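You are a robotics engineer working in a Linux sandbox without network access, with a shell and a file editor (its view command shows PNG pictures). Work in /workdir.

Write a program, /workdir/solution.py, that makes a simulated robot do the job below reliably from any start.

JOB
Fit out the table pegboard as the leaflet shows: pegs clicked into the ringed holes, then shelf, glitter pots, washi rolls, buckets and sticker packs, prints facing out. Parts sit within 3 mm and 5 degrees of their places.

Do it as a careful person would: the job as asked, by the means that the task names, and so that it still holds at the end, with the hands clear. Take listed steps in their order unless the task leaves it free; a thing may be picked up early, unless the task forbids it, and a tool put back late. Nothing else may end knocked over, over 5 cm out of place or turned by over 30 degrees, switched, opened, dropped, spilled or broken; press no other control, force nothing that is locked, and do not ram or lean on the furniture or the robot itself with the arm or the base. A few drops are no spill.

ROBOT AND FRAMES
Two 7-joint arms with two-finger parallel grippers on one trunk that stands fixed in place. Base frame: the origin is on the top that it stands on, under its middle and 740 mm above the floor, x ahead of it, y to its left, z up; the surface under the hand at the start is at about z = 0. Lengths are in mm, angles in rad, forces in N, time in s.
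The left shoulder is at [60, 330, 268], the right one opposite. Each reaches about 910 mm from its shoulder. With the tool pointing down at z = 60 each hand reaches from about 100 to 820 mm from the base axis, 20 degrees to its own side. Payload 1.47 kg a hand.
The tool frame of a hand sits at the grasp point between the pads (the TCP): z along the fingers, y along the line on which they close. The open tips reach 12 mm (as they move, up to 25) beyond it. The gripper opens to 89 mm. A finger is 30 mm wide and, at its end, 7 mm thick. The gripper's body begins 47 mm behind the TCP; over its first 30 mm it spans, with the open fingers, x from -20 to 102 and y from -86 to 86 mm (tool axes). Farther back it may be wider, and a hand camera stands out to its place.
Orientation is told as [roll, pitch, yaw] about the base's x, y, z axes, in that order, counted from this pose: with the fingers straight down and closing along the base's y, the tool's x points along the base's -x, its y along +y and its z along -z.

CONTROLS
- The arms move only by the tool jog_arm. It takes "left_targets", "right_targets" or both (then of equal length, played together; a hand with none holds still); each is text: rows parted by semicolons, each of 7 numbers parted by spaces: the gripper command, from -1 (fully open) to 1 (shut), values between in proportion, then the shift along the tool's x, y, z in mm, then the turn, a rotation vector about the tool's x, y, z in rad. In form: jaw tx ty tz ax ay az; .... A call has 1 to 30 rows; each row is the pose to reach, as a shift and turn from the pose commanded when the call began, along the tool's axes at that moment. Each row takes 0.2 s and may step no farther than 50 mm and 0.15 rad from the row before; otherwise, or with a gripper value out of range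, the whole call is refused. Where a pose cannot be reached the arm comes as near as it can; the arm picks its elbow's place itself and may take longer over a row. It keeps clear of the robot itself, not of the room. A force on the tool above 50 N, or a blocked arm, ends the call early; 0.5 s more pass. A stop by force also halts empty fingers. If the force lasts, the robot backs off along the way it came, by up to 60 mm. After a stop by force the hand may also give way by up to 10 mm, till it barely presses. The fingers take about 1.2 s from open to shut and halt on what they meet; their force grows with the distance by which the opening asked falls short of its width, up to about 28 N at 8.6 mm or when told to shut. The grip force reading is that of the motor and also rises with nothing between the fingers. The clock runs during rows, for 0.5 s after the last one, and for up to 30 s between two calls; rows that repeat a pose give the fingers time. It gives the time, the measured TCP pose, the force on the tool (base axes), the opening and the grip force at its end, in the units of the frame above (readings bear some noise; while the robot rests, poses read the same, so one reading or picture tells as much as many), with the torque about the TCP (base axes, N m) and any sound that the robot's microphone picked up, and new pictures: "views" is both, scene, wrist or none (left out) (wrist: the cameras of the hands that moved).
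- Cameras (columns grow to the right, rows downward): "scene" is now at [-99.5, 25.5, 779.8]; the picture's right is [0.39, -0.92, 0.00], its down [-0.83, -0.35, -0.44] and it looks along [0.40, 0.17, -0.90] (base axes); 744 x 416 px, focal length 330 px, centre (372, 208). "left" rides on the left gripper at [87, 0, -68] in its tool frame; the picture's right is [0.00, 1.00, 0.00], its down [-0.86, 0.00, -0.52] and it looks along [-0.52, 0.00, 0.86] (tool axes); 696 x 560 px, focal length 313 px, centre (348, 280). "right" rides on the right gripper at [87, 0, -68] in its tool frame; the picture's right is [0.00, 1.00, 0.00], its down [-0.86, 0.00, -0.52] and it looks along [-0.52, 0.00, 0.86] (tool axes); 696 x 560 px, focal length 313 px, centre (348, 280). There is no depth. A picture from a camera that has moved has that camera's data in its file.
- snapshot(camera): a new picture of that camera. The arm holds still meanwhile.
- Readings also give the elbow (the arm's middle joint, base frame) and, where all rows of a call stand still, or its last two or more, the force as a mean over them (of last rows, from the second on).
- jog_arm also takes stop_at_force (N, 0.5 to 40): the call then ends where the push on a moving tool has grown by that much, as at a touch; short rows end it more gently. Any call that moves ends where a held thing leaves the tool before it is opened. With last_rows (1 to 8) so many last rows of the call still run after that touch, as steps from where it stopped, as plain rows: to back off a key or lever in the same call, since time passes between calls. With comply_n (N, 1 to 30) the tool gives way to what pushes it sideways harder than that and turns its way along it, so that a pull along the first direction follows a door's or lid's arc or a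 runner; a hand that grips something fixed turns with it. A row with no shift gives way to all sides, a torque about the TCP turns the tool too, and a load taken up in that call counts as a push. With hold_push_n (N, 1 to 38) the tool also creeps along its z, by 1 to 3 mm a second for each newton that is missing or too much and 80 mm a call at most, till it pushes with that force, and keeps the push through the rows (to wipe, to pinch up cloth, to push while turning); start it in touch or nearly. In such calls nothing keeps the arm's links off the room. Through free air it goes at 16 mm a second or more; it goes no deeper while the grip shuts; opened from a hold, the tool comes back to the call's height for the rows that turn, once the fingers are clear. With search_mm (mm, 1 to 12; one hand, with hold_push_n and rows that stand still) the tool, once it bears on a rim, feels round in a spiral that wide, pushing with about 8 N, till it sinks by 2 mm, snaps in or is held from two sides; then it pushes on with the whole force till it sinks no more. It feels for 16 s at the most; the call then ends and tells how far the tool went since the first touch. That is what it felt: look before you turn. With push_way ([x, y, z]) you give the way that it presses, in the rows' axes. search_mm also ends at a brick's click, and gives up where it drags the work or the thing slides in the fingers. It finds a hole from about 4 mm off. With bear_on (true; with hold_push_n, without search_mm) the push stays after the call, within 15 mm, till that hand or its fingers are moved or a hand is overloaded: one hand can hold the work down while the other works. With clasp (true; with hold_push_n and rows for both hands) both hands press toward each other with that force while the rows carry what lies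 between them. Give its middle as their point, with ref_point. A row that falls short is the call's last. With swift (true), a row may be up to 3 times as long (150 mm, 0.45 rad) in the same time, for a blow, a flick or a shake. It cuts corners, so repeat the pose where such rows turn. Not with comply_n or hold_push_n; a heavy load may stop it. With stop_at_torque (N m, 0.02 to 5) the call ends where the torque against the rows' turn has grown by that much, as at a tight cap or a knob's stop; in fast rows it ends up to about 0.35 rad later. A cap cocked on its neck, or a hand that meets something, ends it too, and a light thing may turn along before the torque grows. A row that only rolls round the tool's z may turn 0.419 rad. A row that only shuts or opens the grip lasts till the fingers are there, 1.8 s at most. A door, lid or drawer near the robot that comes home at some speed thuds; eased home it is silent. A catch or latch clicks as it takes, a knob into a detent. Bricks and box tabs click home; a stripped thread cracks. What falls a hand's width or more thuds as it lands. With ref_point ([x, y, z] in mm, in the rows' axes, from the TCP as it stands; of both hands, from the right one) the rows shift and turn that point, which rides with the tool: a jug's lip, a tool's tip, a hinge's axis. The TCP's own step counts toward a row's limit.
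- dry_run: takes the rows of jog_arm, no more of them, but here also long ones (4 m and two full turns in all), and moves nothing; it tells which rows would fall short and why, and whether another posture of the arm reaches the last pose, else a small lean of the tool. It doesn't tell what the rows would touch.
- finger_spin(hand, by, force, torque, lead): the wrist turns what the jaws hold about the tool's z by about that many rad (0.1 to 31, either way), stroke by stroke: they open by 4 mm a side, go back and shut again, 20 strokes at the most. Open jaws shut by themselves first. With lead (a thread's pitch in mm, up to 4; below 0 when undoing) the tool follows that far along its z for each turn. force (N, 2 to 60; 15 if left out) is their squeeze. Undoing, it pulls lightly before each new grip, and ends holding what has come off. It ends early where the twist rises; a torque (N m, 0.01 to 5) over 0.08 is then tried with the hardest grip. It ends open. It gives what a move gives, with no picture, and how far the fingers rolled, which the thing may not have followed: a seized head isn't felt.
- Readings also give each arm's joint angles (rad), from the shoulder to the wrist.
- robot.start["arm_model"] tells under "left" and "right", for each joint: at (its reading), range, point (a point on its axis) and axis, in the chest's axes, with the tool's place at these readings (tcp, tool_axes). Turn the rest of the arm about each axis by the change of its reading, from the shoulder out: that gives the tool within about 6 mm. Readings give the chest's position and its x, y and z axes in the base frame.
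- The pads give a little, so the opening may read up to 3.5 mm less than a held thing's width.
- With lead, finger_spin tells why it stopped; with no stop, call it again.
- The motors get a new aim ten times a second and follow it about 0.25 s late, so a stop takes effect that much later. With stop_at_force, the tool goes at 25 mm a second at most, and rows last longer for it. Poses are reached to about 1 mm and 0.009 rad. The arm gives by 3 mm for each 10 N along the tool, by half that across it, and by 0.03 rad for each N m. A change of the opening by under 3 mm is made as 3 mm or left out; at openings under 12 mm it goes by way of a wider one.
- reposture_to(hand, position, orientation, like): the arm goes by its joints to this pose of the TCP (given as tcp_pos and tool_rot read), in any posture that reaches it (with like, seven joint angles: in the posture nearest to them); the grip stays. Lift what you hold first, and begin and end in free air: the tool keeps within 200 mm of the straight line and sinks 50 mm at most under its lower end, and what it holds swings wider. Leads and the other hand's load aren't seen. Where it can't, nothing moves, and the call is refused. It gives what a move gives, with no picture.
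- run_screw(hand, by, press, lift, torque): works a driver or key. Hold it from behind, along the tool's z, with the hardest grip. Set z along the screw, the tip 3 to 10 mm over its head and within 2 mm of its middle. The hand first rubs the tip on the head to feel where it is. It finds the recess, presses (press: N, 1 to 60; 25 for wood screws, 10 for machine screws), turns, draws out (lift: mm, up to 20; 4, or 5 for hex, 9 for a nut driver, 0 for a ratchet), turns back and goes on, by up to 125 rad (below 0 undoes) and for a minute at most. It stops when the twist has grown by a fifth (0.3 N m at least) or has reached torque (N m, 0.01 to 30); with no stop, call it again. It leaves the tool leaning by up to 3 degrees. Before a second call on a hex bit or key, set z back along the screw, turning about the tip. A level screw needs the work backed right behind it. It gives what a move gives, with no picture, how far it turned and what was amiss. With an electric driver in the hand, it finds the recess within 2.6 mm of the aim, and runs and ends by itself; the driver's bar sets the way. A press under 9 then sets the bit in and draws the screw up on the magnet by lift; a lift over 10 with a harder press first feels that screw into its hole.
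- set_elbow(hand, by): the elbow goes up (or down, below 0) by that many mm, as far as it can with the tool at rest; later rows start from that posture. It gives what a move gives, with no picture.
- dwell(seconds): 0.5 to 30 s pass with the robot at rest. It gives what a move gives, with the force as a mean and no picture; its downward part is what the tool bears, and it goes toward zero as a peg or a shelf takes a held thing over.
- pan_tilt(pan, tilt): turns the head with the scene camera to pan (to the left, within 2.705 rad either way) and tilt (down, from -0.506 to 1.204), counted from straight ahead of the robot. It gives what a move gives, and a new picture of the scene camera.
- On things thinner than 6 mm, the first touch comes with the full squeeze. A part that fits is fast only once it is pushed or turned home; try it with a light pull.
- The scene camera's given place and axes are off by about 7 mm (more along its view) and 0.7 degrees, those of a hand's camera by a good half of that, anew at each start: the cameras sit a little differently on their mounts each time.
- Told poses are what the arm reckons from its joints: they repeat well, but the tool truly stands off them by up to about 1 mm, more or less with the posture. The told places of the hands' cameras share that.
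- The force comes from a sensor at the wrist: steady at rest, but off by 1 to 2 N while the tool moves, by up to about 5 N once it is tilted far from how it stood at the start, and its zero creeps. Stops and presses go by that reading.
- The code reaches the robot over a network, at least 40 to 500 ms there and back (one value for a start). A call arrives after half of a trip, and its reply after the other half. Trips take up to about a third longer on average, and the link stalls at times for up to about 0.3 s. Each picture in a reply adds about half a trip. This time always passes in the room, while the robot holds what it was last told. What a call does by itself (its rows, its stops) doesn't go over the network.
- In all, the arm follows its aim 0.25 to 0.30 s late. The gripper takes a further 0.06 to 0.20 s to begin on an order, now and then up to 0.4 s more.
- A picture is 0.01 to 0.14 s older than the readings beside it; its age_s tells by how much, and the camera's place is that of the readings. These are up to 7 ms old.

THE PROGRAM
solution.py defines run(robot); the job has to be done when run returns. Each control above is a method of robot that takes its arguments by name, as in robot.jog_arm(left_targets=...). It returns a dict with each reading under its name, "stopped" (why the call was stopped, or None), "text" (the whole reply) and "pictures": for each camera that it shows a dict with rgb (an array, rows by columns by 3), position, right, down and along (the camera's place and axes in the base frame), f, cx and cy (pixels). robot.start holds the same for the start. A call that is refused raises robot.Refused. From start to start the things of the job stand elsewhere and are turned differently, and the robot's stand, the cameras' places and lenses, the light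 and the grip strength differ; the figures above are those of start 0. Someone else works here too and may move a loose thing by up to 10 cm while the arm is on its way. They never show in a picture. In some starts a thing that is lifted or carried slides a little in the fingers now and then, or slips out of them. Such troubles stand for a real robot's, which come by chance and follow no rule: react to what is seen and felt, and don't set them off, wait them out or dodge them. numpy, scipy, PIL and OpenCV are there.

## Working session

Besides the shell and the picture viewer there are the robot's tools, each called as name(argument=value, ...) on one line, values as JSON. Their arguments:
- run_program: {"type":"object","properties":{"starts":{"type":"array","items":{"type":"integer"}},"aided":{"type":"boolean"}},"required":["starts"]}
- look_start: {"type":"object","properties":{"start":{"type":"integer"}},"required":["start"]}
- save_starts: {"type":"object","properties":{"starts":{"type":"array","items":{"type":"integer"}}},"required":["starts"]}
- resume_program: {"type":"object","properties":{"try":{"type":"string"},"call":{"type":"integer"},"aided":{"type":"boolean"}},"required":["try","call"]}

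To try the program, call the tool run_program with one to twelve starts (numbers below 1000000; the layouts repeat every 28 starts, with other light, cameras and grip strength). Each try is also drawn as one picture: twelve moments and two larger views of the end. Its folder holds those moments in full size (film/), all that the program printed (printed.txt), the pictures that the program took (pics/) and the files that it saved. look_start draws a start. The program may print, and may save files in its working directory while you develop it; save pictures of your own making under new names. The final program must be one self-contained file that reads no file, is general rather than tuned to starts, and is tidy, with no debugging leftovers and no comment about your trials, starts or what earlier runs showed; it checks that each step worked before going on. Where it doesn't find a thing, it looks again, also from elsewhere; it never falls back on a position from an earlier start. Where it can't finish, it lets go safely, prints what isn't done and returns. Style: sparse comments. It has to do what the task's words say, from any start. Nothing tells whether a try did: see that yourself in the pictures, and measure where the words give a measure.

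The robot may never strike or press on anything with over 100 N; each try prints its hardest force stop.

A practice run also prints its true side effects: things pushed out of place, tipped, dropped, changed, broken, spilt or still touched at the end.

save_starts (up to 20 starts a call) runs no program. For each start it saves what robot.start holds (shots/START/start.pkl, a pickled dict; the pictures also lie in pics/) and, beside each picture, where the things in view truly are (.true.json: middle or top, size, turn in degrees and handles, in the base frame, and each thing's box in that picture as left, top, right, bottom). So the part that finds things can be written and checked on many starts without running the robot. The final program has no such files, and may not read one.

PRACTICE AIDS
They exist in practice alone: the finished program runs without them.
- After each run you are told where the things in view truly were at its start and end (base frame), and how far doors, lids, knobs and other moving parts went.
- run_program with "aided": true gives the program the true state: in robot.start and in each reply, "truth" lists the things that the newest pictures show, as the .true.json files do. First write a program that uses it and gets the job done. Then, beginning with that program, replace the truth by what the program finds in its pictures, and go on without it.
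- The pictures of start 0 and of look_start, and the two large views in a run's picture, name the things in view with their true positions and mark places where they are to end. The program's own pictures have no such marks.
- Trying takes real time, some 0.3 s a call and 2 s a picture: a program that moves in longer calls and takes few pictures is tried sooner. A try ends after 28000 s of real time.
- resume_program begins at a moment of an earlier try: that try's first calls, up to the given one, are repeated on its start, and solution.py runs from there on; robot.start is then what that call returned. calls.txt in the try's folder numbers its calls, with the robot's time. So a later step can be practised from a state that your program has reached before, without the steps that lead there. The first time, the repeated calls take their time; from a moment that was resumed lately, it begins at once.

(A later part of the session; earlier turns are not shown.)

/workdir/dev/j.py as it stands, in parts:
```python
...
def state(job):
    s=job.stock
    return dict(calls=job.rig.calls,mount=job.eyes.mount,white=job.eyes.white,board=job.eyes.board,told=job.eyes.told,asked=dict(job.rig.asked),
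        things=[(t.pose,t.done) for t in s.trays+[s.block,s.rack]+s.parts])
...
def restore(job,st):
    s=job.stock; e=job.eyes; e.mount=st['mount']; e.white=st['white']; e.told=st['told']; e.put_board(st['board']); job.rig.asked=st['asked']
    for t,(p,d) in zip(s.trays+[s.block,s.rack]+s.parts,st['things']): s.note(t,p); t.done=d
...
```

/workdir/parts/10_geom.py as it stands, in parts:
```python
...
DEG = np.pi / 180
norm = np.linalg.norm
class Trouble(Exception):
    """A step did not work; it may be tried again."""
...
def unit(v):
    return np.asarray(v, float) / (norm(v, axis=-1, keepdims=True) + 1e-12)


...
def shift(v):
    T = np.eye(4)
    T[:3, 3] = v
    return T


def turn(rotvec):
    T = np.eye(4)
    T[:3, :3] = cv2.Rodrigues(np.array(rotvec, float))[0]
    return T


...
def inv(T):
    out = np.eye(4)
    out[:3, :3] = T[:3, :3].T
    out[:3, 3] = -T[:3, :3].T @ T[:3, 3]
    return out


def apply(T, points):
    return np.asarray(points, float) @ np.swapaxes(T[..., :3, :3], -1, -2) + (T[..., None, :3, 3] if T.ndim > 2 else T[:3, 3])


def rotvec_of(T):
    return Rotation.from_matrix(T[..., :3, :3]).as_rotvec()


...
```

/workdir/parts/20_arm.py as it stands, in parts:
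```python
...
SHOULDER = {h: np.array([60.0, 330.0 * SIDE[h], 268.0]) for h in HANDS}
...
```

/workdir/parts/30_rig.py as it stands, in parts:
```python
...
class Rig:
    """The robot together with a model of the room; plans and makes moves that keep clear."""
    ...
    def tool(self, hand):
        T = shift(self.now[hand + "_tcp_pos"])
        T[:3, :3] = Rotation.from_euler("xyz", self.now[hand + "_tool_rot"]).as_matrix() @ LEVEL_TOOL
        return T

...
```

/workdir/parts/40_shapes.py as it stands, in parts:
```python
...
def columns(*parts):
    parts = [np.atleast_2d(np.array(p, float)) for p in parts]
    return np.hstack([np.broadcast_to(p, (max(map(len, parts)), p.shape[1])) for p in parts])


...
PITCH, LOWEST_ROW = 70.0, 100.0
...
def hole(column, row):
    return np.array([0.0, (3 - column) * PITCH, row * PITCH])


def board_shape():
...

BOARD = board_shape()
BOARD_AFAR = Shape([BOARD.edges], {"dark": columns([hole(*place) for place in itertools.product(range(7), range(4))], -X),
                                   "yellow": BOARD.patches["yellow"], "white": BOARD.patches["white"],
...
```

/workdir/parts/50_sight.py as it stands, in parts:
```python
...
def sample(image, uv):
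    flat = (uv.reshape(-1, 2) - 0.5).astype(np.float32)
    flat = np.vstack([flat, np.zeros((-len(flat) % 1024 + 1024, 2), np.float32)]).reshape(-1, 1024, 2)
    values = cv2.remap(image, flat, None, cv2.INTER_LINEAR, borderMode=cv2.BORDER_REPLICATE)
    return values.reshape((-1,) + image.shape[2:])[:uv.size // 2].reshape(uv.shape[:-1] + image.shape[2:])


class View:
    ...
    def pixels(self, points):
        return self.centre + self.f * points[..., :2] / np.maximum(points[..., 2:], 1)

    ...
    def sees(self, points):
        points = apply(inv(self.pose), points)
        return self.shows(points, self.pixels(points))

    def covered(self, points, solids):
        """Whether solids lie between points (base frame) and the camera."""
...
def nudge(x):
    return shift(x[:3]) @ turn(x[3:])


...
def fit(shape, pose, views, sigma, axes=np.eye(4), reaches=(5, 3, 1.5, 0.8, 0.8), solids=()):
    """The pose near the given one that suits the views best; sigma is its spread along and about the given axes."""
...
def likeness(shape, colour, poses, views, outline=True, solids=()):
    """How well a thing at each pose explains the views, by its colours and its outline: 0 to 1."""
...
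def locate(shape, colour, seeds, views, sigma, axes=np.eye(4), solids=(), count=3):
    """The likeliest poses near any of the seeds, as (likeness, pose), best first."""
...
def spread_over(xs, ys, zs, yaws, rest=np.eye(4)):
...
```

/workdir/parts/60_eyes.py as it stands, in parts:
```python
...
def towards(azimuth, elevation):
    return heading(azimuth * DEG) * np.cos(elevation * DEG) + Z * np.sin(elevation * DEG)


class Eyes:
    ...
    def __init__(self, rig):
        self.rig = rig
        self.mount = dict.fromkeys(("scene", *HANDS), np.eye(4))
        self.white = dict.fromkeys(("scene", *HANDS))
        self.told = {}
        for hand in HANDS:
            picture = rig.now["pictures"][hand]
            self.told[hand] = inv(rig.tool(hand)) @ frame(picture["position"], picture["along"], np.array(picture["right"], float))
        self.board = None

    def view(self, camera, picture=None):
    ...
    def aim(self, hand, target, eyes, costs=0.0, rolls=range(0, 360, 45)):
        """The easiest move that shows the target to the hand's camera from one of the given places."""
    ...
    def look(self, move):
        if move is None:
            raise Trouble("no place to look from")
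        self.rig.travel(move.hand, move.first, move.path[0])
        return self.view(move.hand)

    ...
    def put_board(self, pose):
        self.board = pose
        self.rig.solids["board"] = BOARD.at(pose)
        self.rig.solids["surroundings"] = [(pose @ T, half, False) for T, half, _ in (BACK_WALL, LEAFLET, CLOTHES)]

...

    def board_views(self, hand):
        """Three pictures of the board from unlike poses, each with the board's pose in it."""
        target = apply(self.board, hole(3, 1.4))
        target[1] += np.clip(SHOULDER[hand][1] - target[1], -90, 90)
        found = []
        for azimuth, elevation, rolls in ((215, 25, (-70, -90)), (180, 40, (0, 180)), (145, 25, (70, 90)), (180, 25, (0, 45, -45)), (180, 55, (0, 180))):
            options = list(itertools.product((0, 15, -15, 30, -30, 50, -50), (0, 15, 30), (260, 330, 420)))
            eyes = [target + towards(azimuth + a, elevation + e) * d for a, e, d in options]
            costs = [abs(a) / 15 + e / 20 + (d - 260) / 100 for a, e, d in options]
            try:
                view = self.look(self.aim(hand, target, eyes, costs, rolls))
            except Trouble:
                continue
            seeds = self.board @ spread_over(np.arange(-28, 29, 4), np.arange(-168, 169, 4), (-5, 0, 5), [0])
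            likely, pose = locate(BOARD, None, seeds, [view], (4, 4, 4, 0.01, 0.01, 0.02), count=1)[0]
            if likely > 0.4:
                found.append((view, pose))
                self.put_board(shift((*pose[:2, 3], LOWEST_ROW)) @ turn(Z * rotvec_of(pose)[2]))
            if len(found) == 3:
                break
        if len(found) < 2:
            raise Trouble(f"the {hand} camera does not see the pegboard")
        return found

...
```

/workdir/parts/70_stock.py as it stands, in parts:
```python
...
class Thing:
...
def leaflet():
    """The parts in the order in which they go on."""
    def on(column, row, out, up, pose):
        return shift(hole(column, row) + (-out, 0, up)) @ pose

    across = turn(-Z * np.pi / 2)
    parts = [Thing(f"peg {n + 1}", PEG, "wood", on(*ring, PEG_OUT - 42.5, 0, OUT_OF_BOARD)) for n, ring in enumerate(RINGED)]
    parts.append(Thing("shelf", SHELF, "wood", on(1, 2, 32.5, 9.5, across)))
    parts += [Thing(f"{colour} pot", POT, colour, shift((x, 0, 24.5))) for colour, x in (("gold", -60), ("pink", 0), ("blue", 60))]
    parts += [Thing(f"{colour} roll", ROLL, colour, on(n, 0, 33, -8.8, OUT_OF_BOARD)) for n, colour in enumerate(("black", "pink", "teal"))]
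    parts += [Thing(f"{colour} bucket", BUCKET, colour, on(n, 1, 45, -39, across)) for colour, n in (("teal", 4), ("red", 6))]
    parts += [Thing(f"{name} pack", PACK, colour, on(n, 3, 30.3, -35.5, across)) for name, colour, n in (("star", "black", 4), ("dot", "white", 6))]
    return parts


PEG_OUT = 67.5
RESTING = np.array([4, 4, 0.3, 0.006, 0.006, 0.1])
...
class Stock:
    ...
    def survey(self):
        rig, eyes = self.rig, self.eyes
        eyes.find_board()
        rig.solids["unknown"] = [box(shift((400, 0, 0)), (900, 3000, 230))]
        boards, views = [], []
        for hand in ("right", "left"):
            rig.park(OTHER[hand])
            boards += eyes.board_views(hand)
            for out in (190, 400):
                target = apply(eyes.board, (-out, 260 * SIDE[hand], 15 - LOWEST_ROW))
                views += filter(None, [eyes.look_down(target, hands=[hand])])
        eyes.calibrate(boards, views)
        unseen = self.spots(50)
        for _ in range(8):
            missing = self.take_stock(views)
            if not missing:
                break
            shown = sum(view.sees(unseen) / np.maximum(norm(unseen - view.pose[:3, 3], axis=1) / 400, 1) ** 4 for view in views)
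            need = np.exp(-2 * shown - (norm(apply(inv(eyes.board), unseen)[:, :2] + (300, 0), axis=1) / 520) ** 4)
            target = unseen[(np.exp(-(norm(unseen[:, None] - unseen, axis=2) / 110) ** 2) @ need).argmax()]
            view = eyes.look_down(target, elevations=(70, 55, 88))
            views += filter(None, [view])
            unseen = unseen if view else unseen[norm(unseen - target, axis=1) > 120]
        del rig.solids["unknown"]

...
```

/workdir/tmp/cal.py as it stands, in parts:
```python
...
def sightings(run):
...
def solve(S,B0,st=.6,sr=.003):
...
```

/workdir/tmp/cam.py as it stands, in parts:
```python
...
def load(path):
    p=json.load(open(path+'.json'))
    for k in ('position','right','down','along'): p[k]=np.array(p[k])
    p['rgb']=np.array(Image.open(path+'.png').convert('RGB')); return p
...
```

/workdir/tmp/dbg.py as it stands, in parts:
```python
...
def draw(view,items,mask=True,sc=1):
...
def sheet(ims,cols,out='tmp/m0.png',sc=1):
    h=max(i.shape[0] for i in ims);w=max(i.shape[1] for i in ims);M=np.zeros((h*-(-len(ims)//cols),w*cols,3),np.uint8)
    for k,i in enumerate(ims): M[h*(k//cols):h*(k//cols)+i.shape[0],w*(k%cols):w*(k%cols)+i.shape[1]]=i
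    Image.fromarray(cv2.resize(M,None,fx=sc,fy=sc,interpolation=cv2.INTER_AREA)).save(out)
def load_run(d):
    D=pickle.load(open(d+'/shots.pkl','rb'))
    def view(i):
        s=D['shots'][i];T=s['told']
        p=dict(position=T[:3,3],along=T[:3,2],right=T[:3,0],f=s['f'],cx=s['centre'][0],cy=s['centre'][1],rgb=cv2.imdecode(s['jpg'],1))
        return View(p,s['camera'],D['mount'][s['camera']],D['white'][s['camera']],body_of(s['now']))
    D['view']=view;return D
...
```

```bash
cd /workdir && python3 - <<'E'
p='parts/60_eyes.py'; s=open(p).read()
a=s.index("    def board_views(self")
s=s[:a]+'''    def sight(self, view, guess=None, hiders=()):
        """Where a hand's view shows the board. Each good sighting betters the board's pose and the cameras' mounts."""
        guess = self.board if guess is None else guess
        holes = apply(guess, HOLES)
        seen = view.sees(holes) & (unit(holes - view.pose[:3, 3]) @ guess[:3, 0] > 0.25) & ~view.covered(holes, hiders)
        if seen.sum() < 5:
            return None
        pose = fit(BOARD, guess, [view], (3, 3, 3, 0.01, 0.01, 0.01), guess, (3, 2, 1.2, 0.8, 0.8), hiders)
        if likeness(BOARD, None, pose[None], [view], True, hiders)[0] < 0.45:
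            return None
        in_camera = inv(view.pose) @ pose
        focus = np.average(HOLES[seen], 0, norm(holes[seen] - view.pose[:3, 3], axis=1) ** -4)
        self.sightings.append((view.camera, view.told, in_camera, focus))
        self.calibrate()
        view.pose = view.told @ self.mount[view.camera]
        return view.pose @ in_camera

    def calibrate(self):
        start = shift((*self.board[:2, 3], LOWEST_ROW))
        sigma = np.r_[200, 200, 0.3, 0.0005, 0.0005, 0.1, np.tile([2.5, 2.5, 3.5, 0.005, 0.005, 0.005], 2)]

        def unpack(x):
            board, left, right = map(nudge, (x * sigma).reshape(3, 6))
            return start @ board, {"left": left, "right": right}

        def misses(x):
            board, mount = unpack(x)
            errors = np.array([inv(board) @ told @ mount[hand] @ in_camera for hand, told, in_camera, _ in self.sightings])
            shifts = [apply(error, focus) - focus for error, (*_, focus) in zip(errors, self.sightings)]
            return np.r_[np.ravel(shifts) / 0.6, rotvec_of(errors).ravel() / 0.002, x]

        board, mount = unpack(least_squares(misses, np.zeros(18), loss="soft_l1", f_scale=2, x_scale="jac", ftol=1e-4).x)
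        self.put_board(board)
        self.mount.update(mount)

    def study_board(self, hand):
        """Looks at the board from unlike poses, and takes white from its stripes."""
        target = apply(self.board, hole(3, 1.4))
        target[1] += np.clip(SHOULDER[hand][1] - target[1], -90, 90)
        shades = []
        for azimuth, elevation, rolls in ((215, 25, (-70, -90)), (180, 40, (0, 180)), (145, 25, (70, 90)), (180, 25, (0, 45, -45)), (180, 55, (0, 180))):
            options = list(itertools.product((0, 15, -15, 30, -30, 50, -50), (0, 15, 30), (260, 330, 420)))
            eyes = [target + towards(azimuth + a, elevation + e) * d for a, e, d in options]
            costs = [abs(a) / 15 + e / 20 + (d - 260) / 100 for a, e, d in options]
            try:
                view = self.look(self.aim(hand, target, eyes, costs, rolls))
            except Trouble:
                continue
            seeds = self.board @ spread_over(np.arange(-28, 29, 4), np.arange(-168, 169, 4), (-5, 0, 5), [0])
            pose = self.sight(view, locate(BOARD, None, seeds, [view], (4, 4, 4, 0.01, 0.01, 0.02), count=1)[0][1])
            if pose is not None:
                spots = apply(pose, BOARD.patches["white"][:, :3])
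                shades.append(sample(view.rgb, view.pixels(apply(inv(view.pose), spots[view.sees(spots)]))))
            if len(shades) == 3:
                break
        if not shades:
            raise Trouble(f"the {hand} camera does not see the pegboard")
        self.white[hand] = np.median(np.vstack(shades), 0)
'''
s=s.replace("        self.board = None\n","        self.board, self.sightings = None, []\n")
open(p,'w').write(s)
p='parts/40_shapes.py'; s=open(p).read()
s=s.replace("BOARD = board_shape()\n","HOLES = np.array([hole(*place) for place in itertools.product(range(7), range(4))])\nBOARD = board_shape()\n").replace('columns([hole(*place) for place in itertools.product(range(7), range(4))], -X)','columns(HOLES, -X)')
open(p,'w').write(s)
p='parts/70_stock.py'; s=open(p).read()
s=s.replace("        boards, views = [], []","        views = []").replace("boards += eyes.board_views(hand)","eyes.study_board(hand)")
s=s.replace("        eyes.calibrate(boards, views)\n","        for view in views:\n            view.pose = view.told @ eyes.mount[view.camera]\n")
s=s.replace("on(1, 2, 32.5,","on(1, 2, 32,").replace("on(n, 0, 33,","on(n, 0, 32.5,").replace("on(n, 1, 45,","on(n, 1, 44.3,").replace("on(n, 3, 30.3,","on(n, 3, 29.7,").replace("PEG_OUT = 67.5","PEG_OUT = 66.6")
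open(p,'w').write(s)
p='dev/j.py'; s=open(p).read()
s=s.replace("mount=job.eyes.mount,white=job.eyes.white,","mount=dict(job.eyes.mount),white=dict(job.eyes.white),sightings=list(job.eyes.sightings),").replace("e.told=st['told'];","e.told=st['told']; e.sightings=st.get('sightings',[]);")
open(p,'w').write(s)
E
./build.sh dev/j.py
cat > tmp/ms.py <<'E'
from dbg import *
from cal import solve
A=pickle.load(open('tmp/sight.pkl','rb'))
K={t.name:t for t in leaflet()}
def tool_of(now,h):
    class R: start=now
    return Rig(R).tool(h)
SL=np.array([shift((x,0,z+12))@turn(Y*a*DEG)@shift(-12*Z) for x in np.arange(-24,25,3) for z in np.arange(-24,25,3) for a in range(-32,33,8)])
for run in sys.argv[1:]:
    D=load_run('runs/'+run); b,m,r=solve(*A[run]); D['mount']=dict(left=nudge(m[0]/[1,1,1,1e3,1e3,1e3]),right=nudge(m[1]/[1,1,1,1e3,1e3,1e3]))
    for i,s in enumerate(D['shots']):
        for mk in s.get('marks',[]):
            if mk['what']!='measure': continue
            v=D['view'](i); t=K[mk['name']]; T=tool_of(s['now'],s['camera']); P=mk['prior']; t0=time.time()
            near=fit(t.kind,P,[v],np.array([1,.3,1,.005,.01,.005]),T,(2,1.2,.8,.8)); L0=likeness(t.kind,t.colour,near[None],[v])[0]
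            f=locate(t.kind,t.colour,T@SL@inv(T)@P,[v],(2.5,.3,2.5,.01,.08,.01),T)
            d=lambda Q:np.r_[(Q[:3,3]-P[:3,3])@T[:3,:3],rotvec_of(Q@inv(P))@T[:3,:3]/DEG][[0,1,2,4]].round(1)
            print(run[-2:],i,mk['name'],'near',round(L0,2),d(near),'| far',*[f'{l:.2f} {d(Q)}' for l,Q in f[:2]],round(time.time()-t0,1))
E
python3 tmp/ms.py 022_start0 022_start2 022_start8
```

```text
t0 12 peg 1 near 0.39 [-0.2  0.  -0.1 -0.2] | far 0.49 [-18.3   0.4   0.8 -11.5] 0.44 [-5.   0.1  2.7  1.8] 0.1
t0 15 peg 2 near 0.13 [0.1 0.  0.1 0. ] | far 0.58 [-12.5   0.3  17.5 -35.2] 0.45 [ -7.    0.2   7.  -37.6] 0.1
t0 19 peg 4 near 0.6 [0.5 0.1 0.2 0.1] | far 0.72 [  5.5   0.2  19.7 -35.5] 0.70 [  9.3   0.2  12.4 -36. ] 0.1
t0 22 peg 5 near 0.54 [ 0.3 -0.   0.5 -0. ] | far 0.66 [ -0.8   0.2  21.3 -35.8] 0.65 [  4.4   0.1  13.4 -37. ] 0.1
t0 25 peg 7 near 0.12 [ 0.6  0.   0.6 -0.2] | far 0.53 [-6.  -0.2 21.6  4.1] 0.43 [-12.6  -0.   28.9   5.7] 0.1
t0 28 peg 8 near 0.17 [ 0.2  0.   0.3 -0. ] | far 0.56 [-26.6   0.1 -21.9 -13.4] 0.55 [-22.1  -0.1 -29.7 -14.2] 0.1
t2 13 peg 2 near 0.52 [-0.5 -0.1 -0.8 -0. ] | far 0.68 [  5.2  -0.2  20.  -27.2] 0.67 [  3.2  -0.1  28.6 -29.9] 0.1
t2 16 peg 3 near 0.55 [-0.2 -0.  -0.1 -0. ] | far 0.71 [  5.9  -0.2  25.6 -29.9] 0.69 [ 10.4  -0.2  18.8 -32.1] 0.1
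t2 19 peg 4 near 0.31 [-0.4  0.3 -0.6  0. ] | far 0.50 [  7.8  -0.1  26.7 -34.9] 0.46 [ 10.4   0.2  14.2 -34.4] 0.1
t2 22 peg 5 near 0.46 [-0.4  0.1  0.2 -0.1] | far 0.60 [  9.2   0.   26.4 -34.6] 0.58 [  8.4   0.1  14.5 -35.2] 0.1
t2 25 peg 6 near 0.52 [-0.4 -0.1  0.4 -0.2] | far 0.66 [  4.5  -0.1  27.1 -28.6] 0.62 [  8.7  -0.1  20.6 -30.2] 0.1
t2 28 peg 7 near 0.33 [-0.2  0.1 -0.1 -0. ] | far 0.52 [  9.2  -0.2   6.7 -24.7] 0.51 [  5.1   0.1  14.6 -24. ] 0.1
t2 31 peg 8 near 0.65 [-0.2 -0.2 -0.1  0. ] | far 0.75 [  6.9  -0.3  19.3 -27.4] 0.72 [  3.2  -0.1  27.2 -27.2] 0.1
t2 34 peg 9 near 0.54 [-0.  -0.  -0.4  0.1] | far 0.62 [  1.3   0.2  24.  -35.1] 0.59 [  7.7   0.1  15.6 -37.9] 0.1
t2 38 shelf near 0.8 [ 0.8  0.4  1.7 -0.1] | far 0.80 [ 0.8  0.4  1.8 -0.2] 0.53 [-5.3  0.2  9.4 -5.8] 0.2
t2 39 shelf near 0.56 [-1.4 -0.2  0.5  0.1] | far 0.57 [-2.  -0.1  1.5 -1.1] 0.52 [ 7.3 -0.2  3.  -0.3] 0.2
t2 42 gold pot near 0.47 [-0.1 -0.1 -0.  -0. ] | far 0.60 [ -7.    0.   -1.8 -16.7] 0.60 [  0.1  -0.3  -8.8 -21.5] 0.1
t2 45 pink pot near 0.43 [-0.5  0.  -0.  -0.1] | far 0.59 [ -5.   -0.2  -5.  -25.2] 0.57 [  4.2   0.1  -8.1 -17. ] 0.1
t2 48 blue pot near 0.47 [-0.3 -0.2 -0.1 -0. ] | far 0.71 [  0.2  -0.2  -4.2 -13.5] 0.70 [ -2.4  -0.2  -3.5 -17.1] 0.1
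t2 51 black roll near 0.55 [-0.3 -0.1 -0.8 -0.3] | far 0.53 [ 4.3  0.  -7.7 -5.5] 0.49 [ -0.6   0.1  -2.6 -10.9] 0.2
t2 54 pink roll near 0.5 [ 0.  -0.1 -0.8 -0.3] | far 0.50 [ 1.2 -0.  -2.  -0.1] 0.47 [-7.8  0.  17.3 16.5] 0.2
t8 12 peg 1 near 0.45 [-0.3 -0.1 -0.5  0.1] | far 0.46 [ 3.3 -0.2 -3.6 -0.8] 0.43 [-2.5 -0.1  6.8 -4.6] 0.1
t8 15 peg 2 near 0.68 [-0.3  0.2 -0.6  0. ] | far 0.72 [  9.8   0.2  27.1 -36.2] 0.72 [ 11.1   0.2  18.3 -33.3] 0.1
t8 18 peg 3 near 0.34 [-0.3  0.1 -0.3 -0.1] | far 0.40 [-0.  -0.4  6.4  0.7] 0.35 [  1.   -0.3  18.4 -10.9] 0.1
t8 21 peg 4 near 0.47 [-0.2  0.1 -0.5  0.2] | far 0.48 [-3.7  0.1  2.3  1.2] 0.47 [-11.6   0.2 -19.5  33.5] 0.1
t8 25 peg 6 near 0.28 [-0.3  0.1  0.3 -0.1] | far 0.50 [  1.7  -0.1 -16.7  -6.8] 0.48 [  3.1  -0.  -22.2 -26.3] 0.1
t8 28 peg 7 near 0.49 [-0.1 -0.2 -0.2  0.1] | far 0.49 [ 2.6 -0.3 -2.5 -0.4] 0.48 [-5.6 -0.2  6.   3.1] 0.1
t8 31 peg 8 near 0.56 [0.1 0.1 0.1 0. ] | far 0.63 [  9.1   0.3  27.4 -31.1] 0.63 [  7.6   0.3  16.5 -37.8] 0.1
```

```bash
cd /workdir && cat > tmp/hand.py <<'E'
from dbg import *
# hand.py cols x0 x1 y0 y1 scale run:view ...
cols,x0,x1,y0,y1,sc=map(int,sys.argv[1:7]); K={t.name:t.kind for t in leaflet()}; ims=[]; R={}
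for a in sys.argv[7:]:
    run,i=a.split(':'); i=int(i)
    if run not in R: R[run]=load_run('runs/'+run)
    D=R[run]; v=D['view'](i); v.rgb=(255*(v.rgb/255)**.55).astype(np.uint8)
    items=[(K[m['name']],m['pose'],(0,255,255)) for m in D['shots'][i].get('marks',[])]
    im=draw(v,items,mask=False,sc=sc)[y0*sc:y1*sc,x0*sc:x1*sc].copy(); cv2.putText(im,a.split('start')[1],(2,16),0,.6,(255,0,255),2); ims.append(im)
sheet(ims,cols)
E
python3 tmp/hand.py 10 305 395 200 500 2 022_start0:{12,15,19,22,25,28} 022_start2:{13,19,28,31} 022_start8:{12,15,18,21,25,28,31} 022_start2:{42,45,48}
```

```text
(no output)
```

View /workdir/tmp/m0.png

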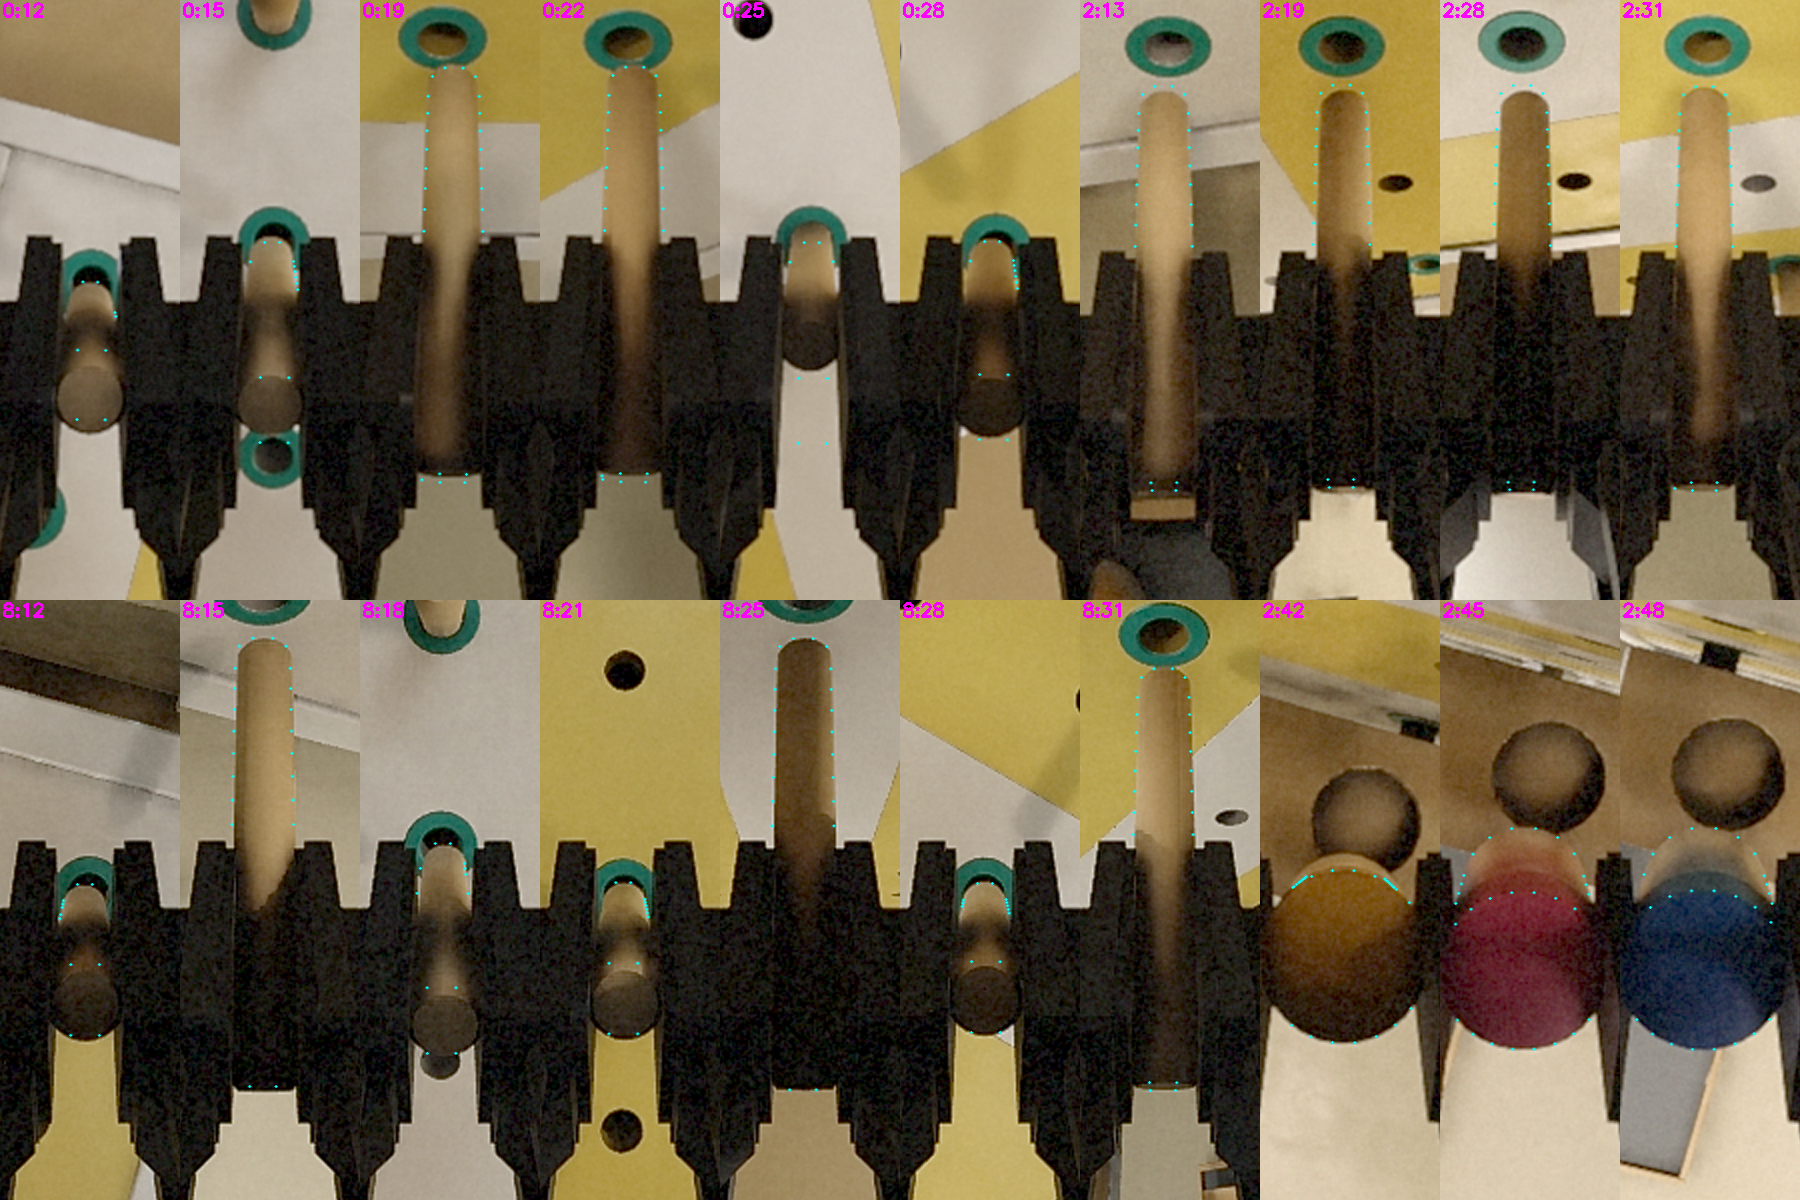

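```bash
cd /workdir && wc -l parts/*.py dev/*.py && cat build.sh
```

```text
    98 parts/10_geom.py
   163 parts/20_arm.py
   288 parts/30_rig.py
   128 parts/40_shapes.py
   128 parts/45_kinds.py
   233 parts/50_sight.py
   133 parts/60_eyes.py
   164 parts/70_stock.py
   141 parts/80_plan.py
   158 parts/90_job.py
    46 dev/common.py
    37 dev/e1.py
    42 dev/e2.py
    27 dev/e3.py
    23 dev/e4.py
    18 dev/e5.py
    32 dev/e6.py
    21 dev/e7.py
    58 dev/j.py
     2 dev/state.py
  1940 total
#!/bin/bash
# build.sh [dev file]: parts -> solution.py
cd /workdir; cat parts/*.py > solution.py
if [ -n "$1" ]; then cat dev/common.py "$@" >> solution.py; fi
python3 -m py_compile solution.py
```

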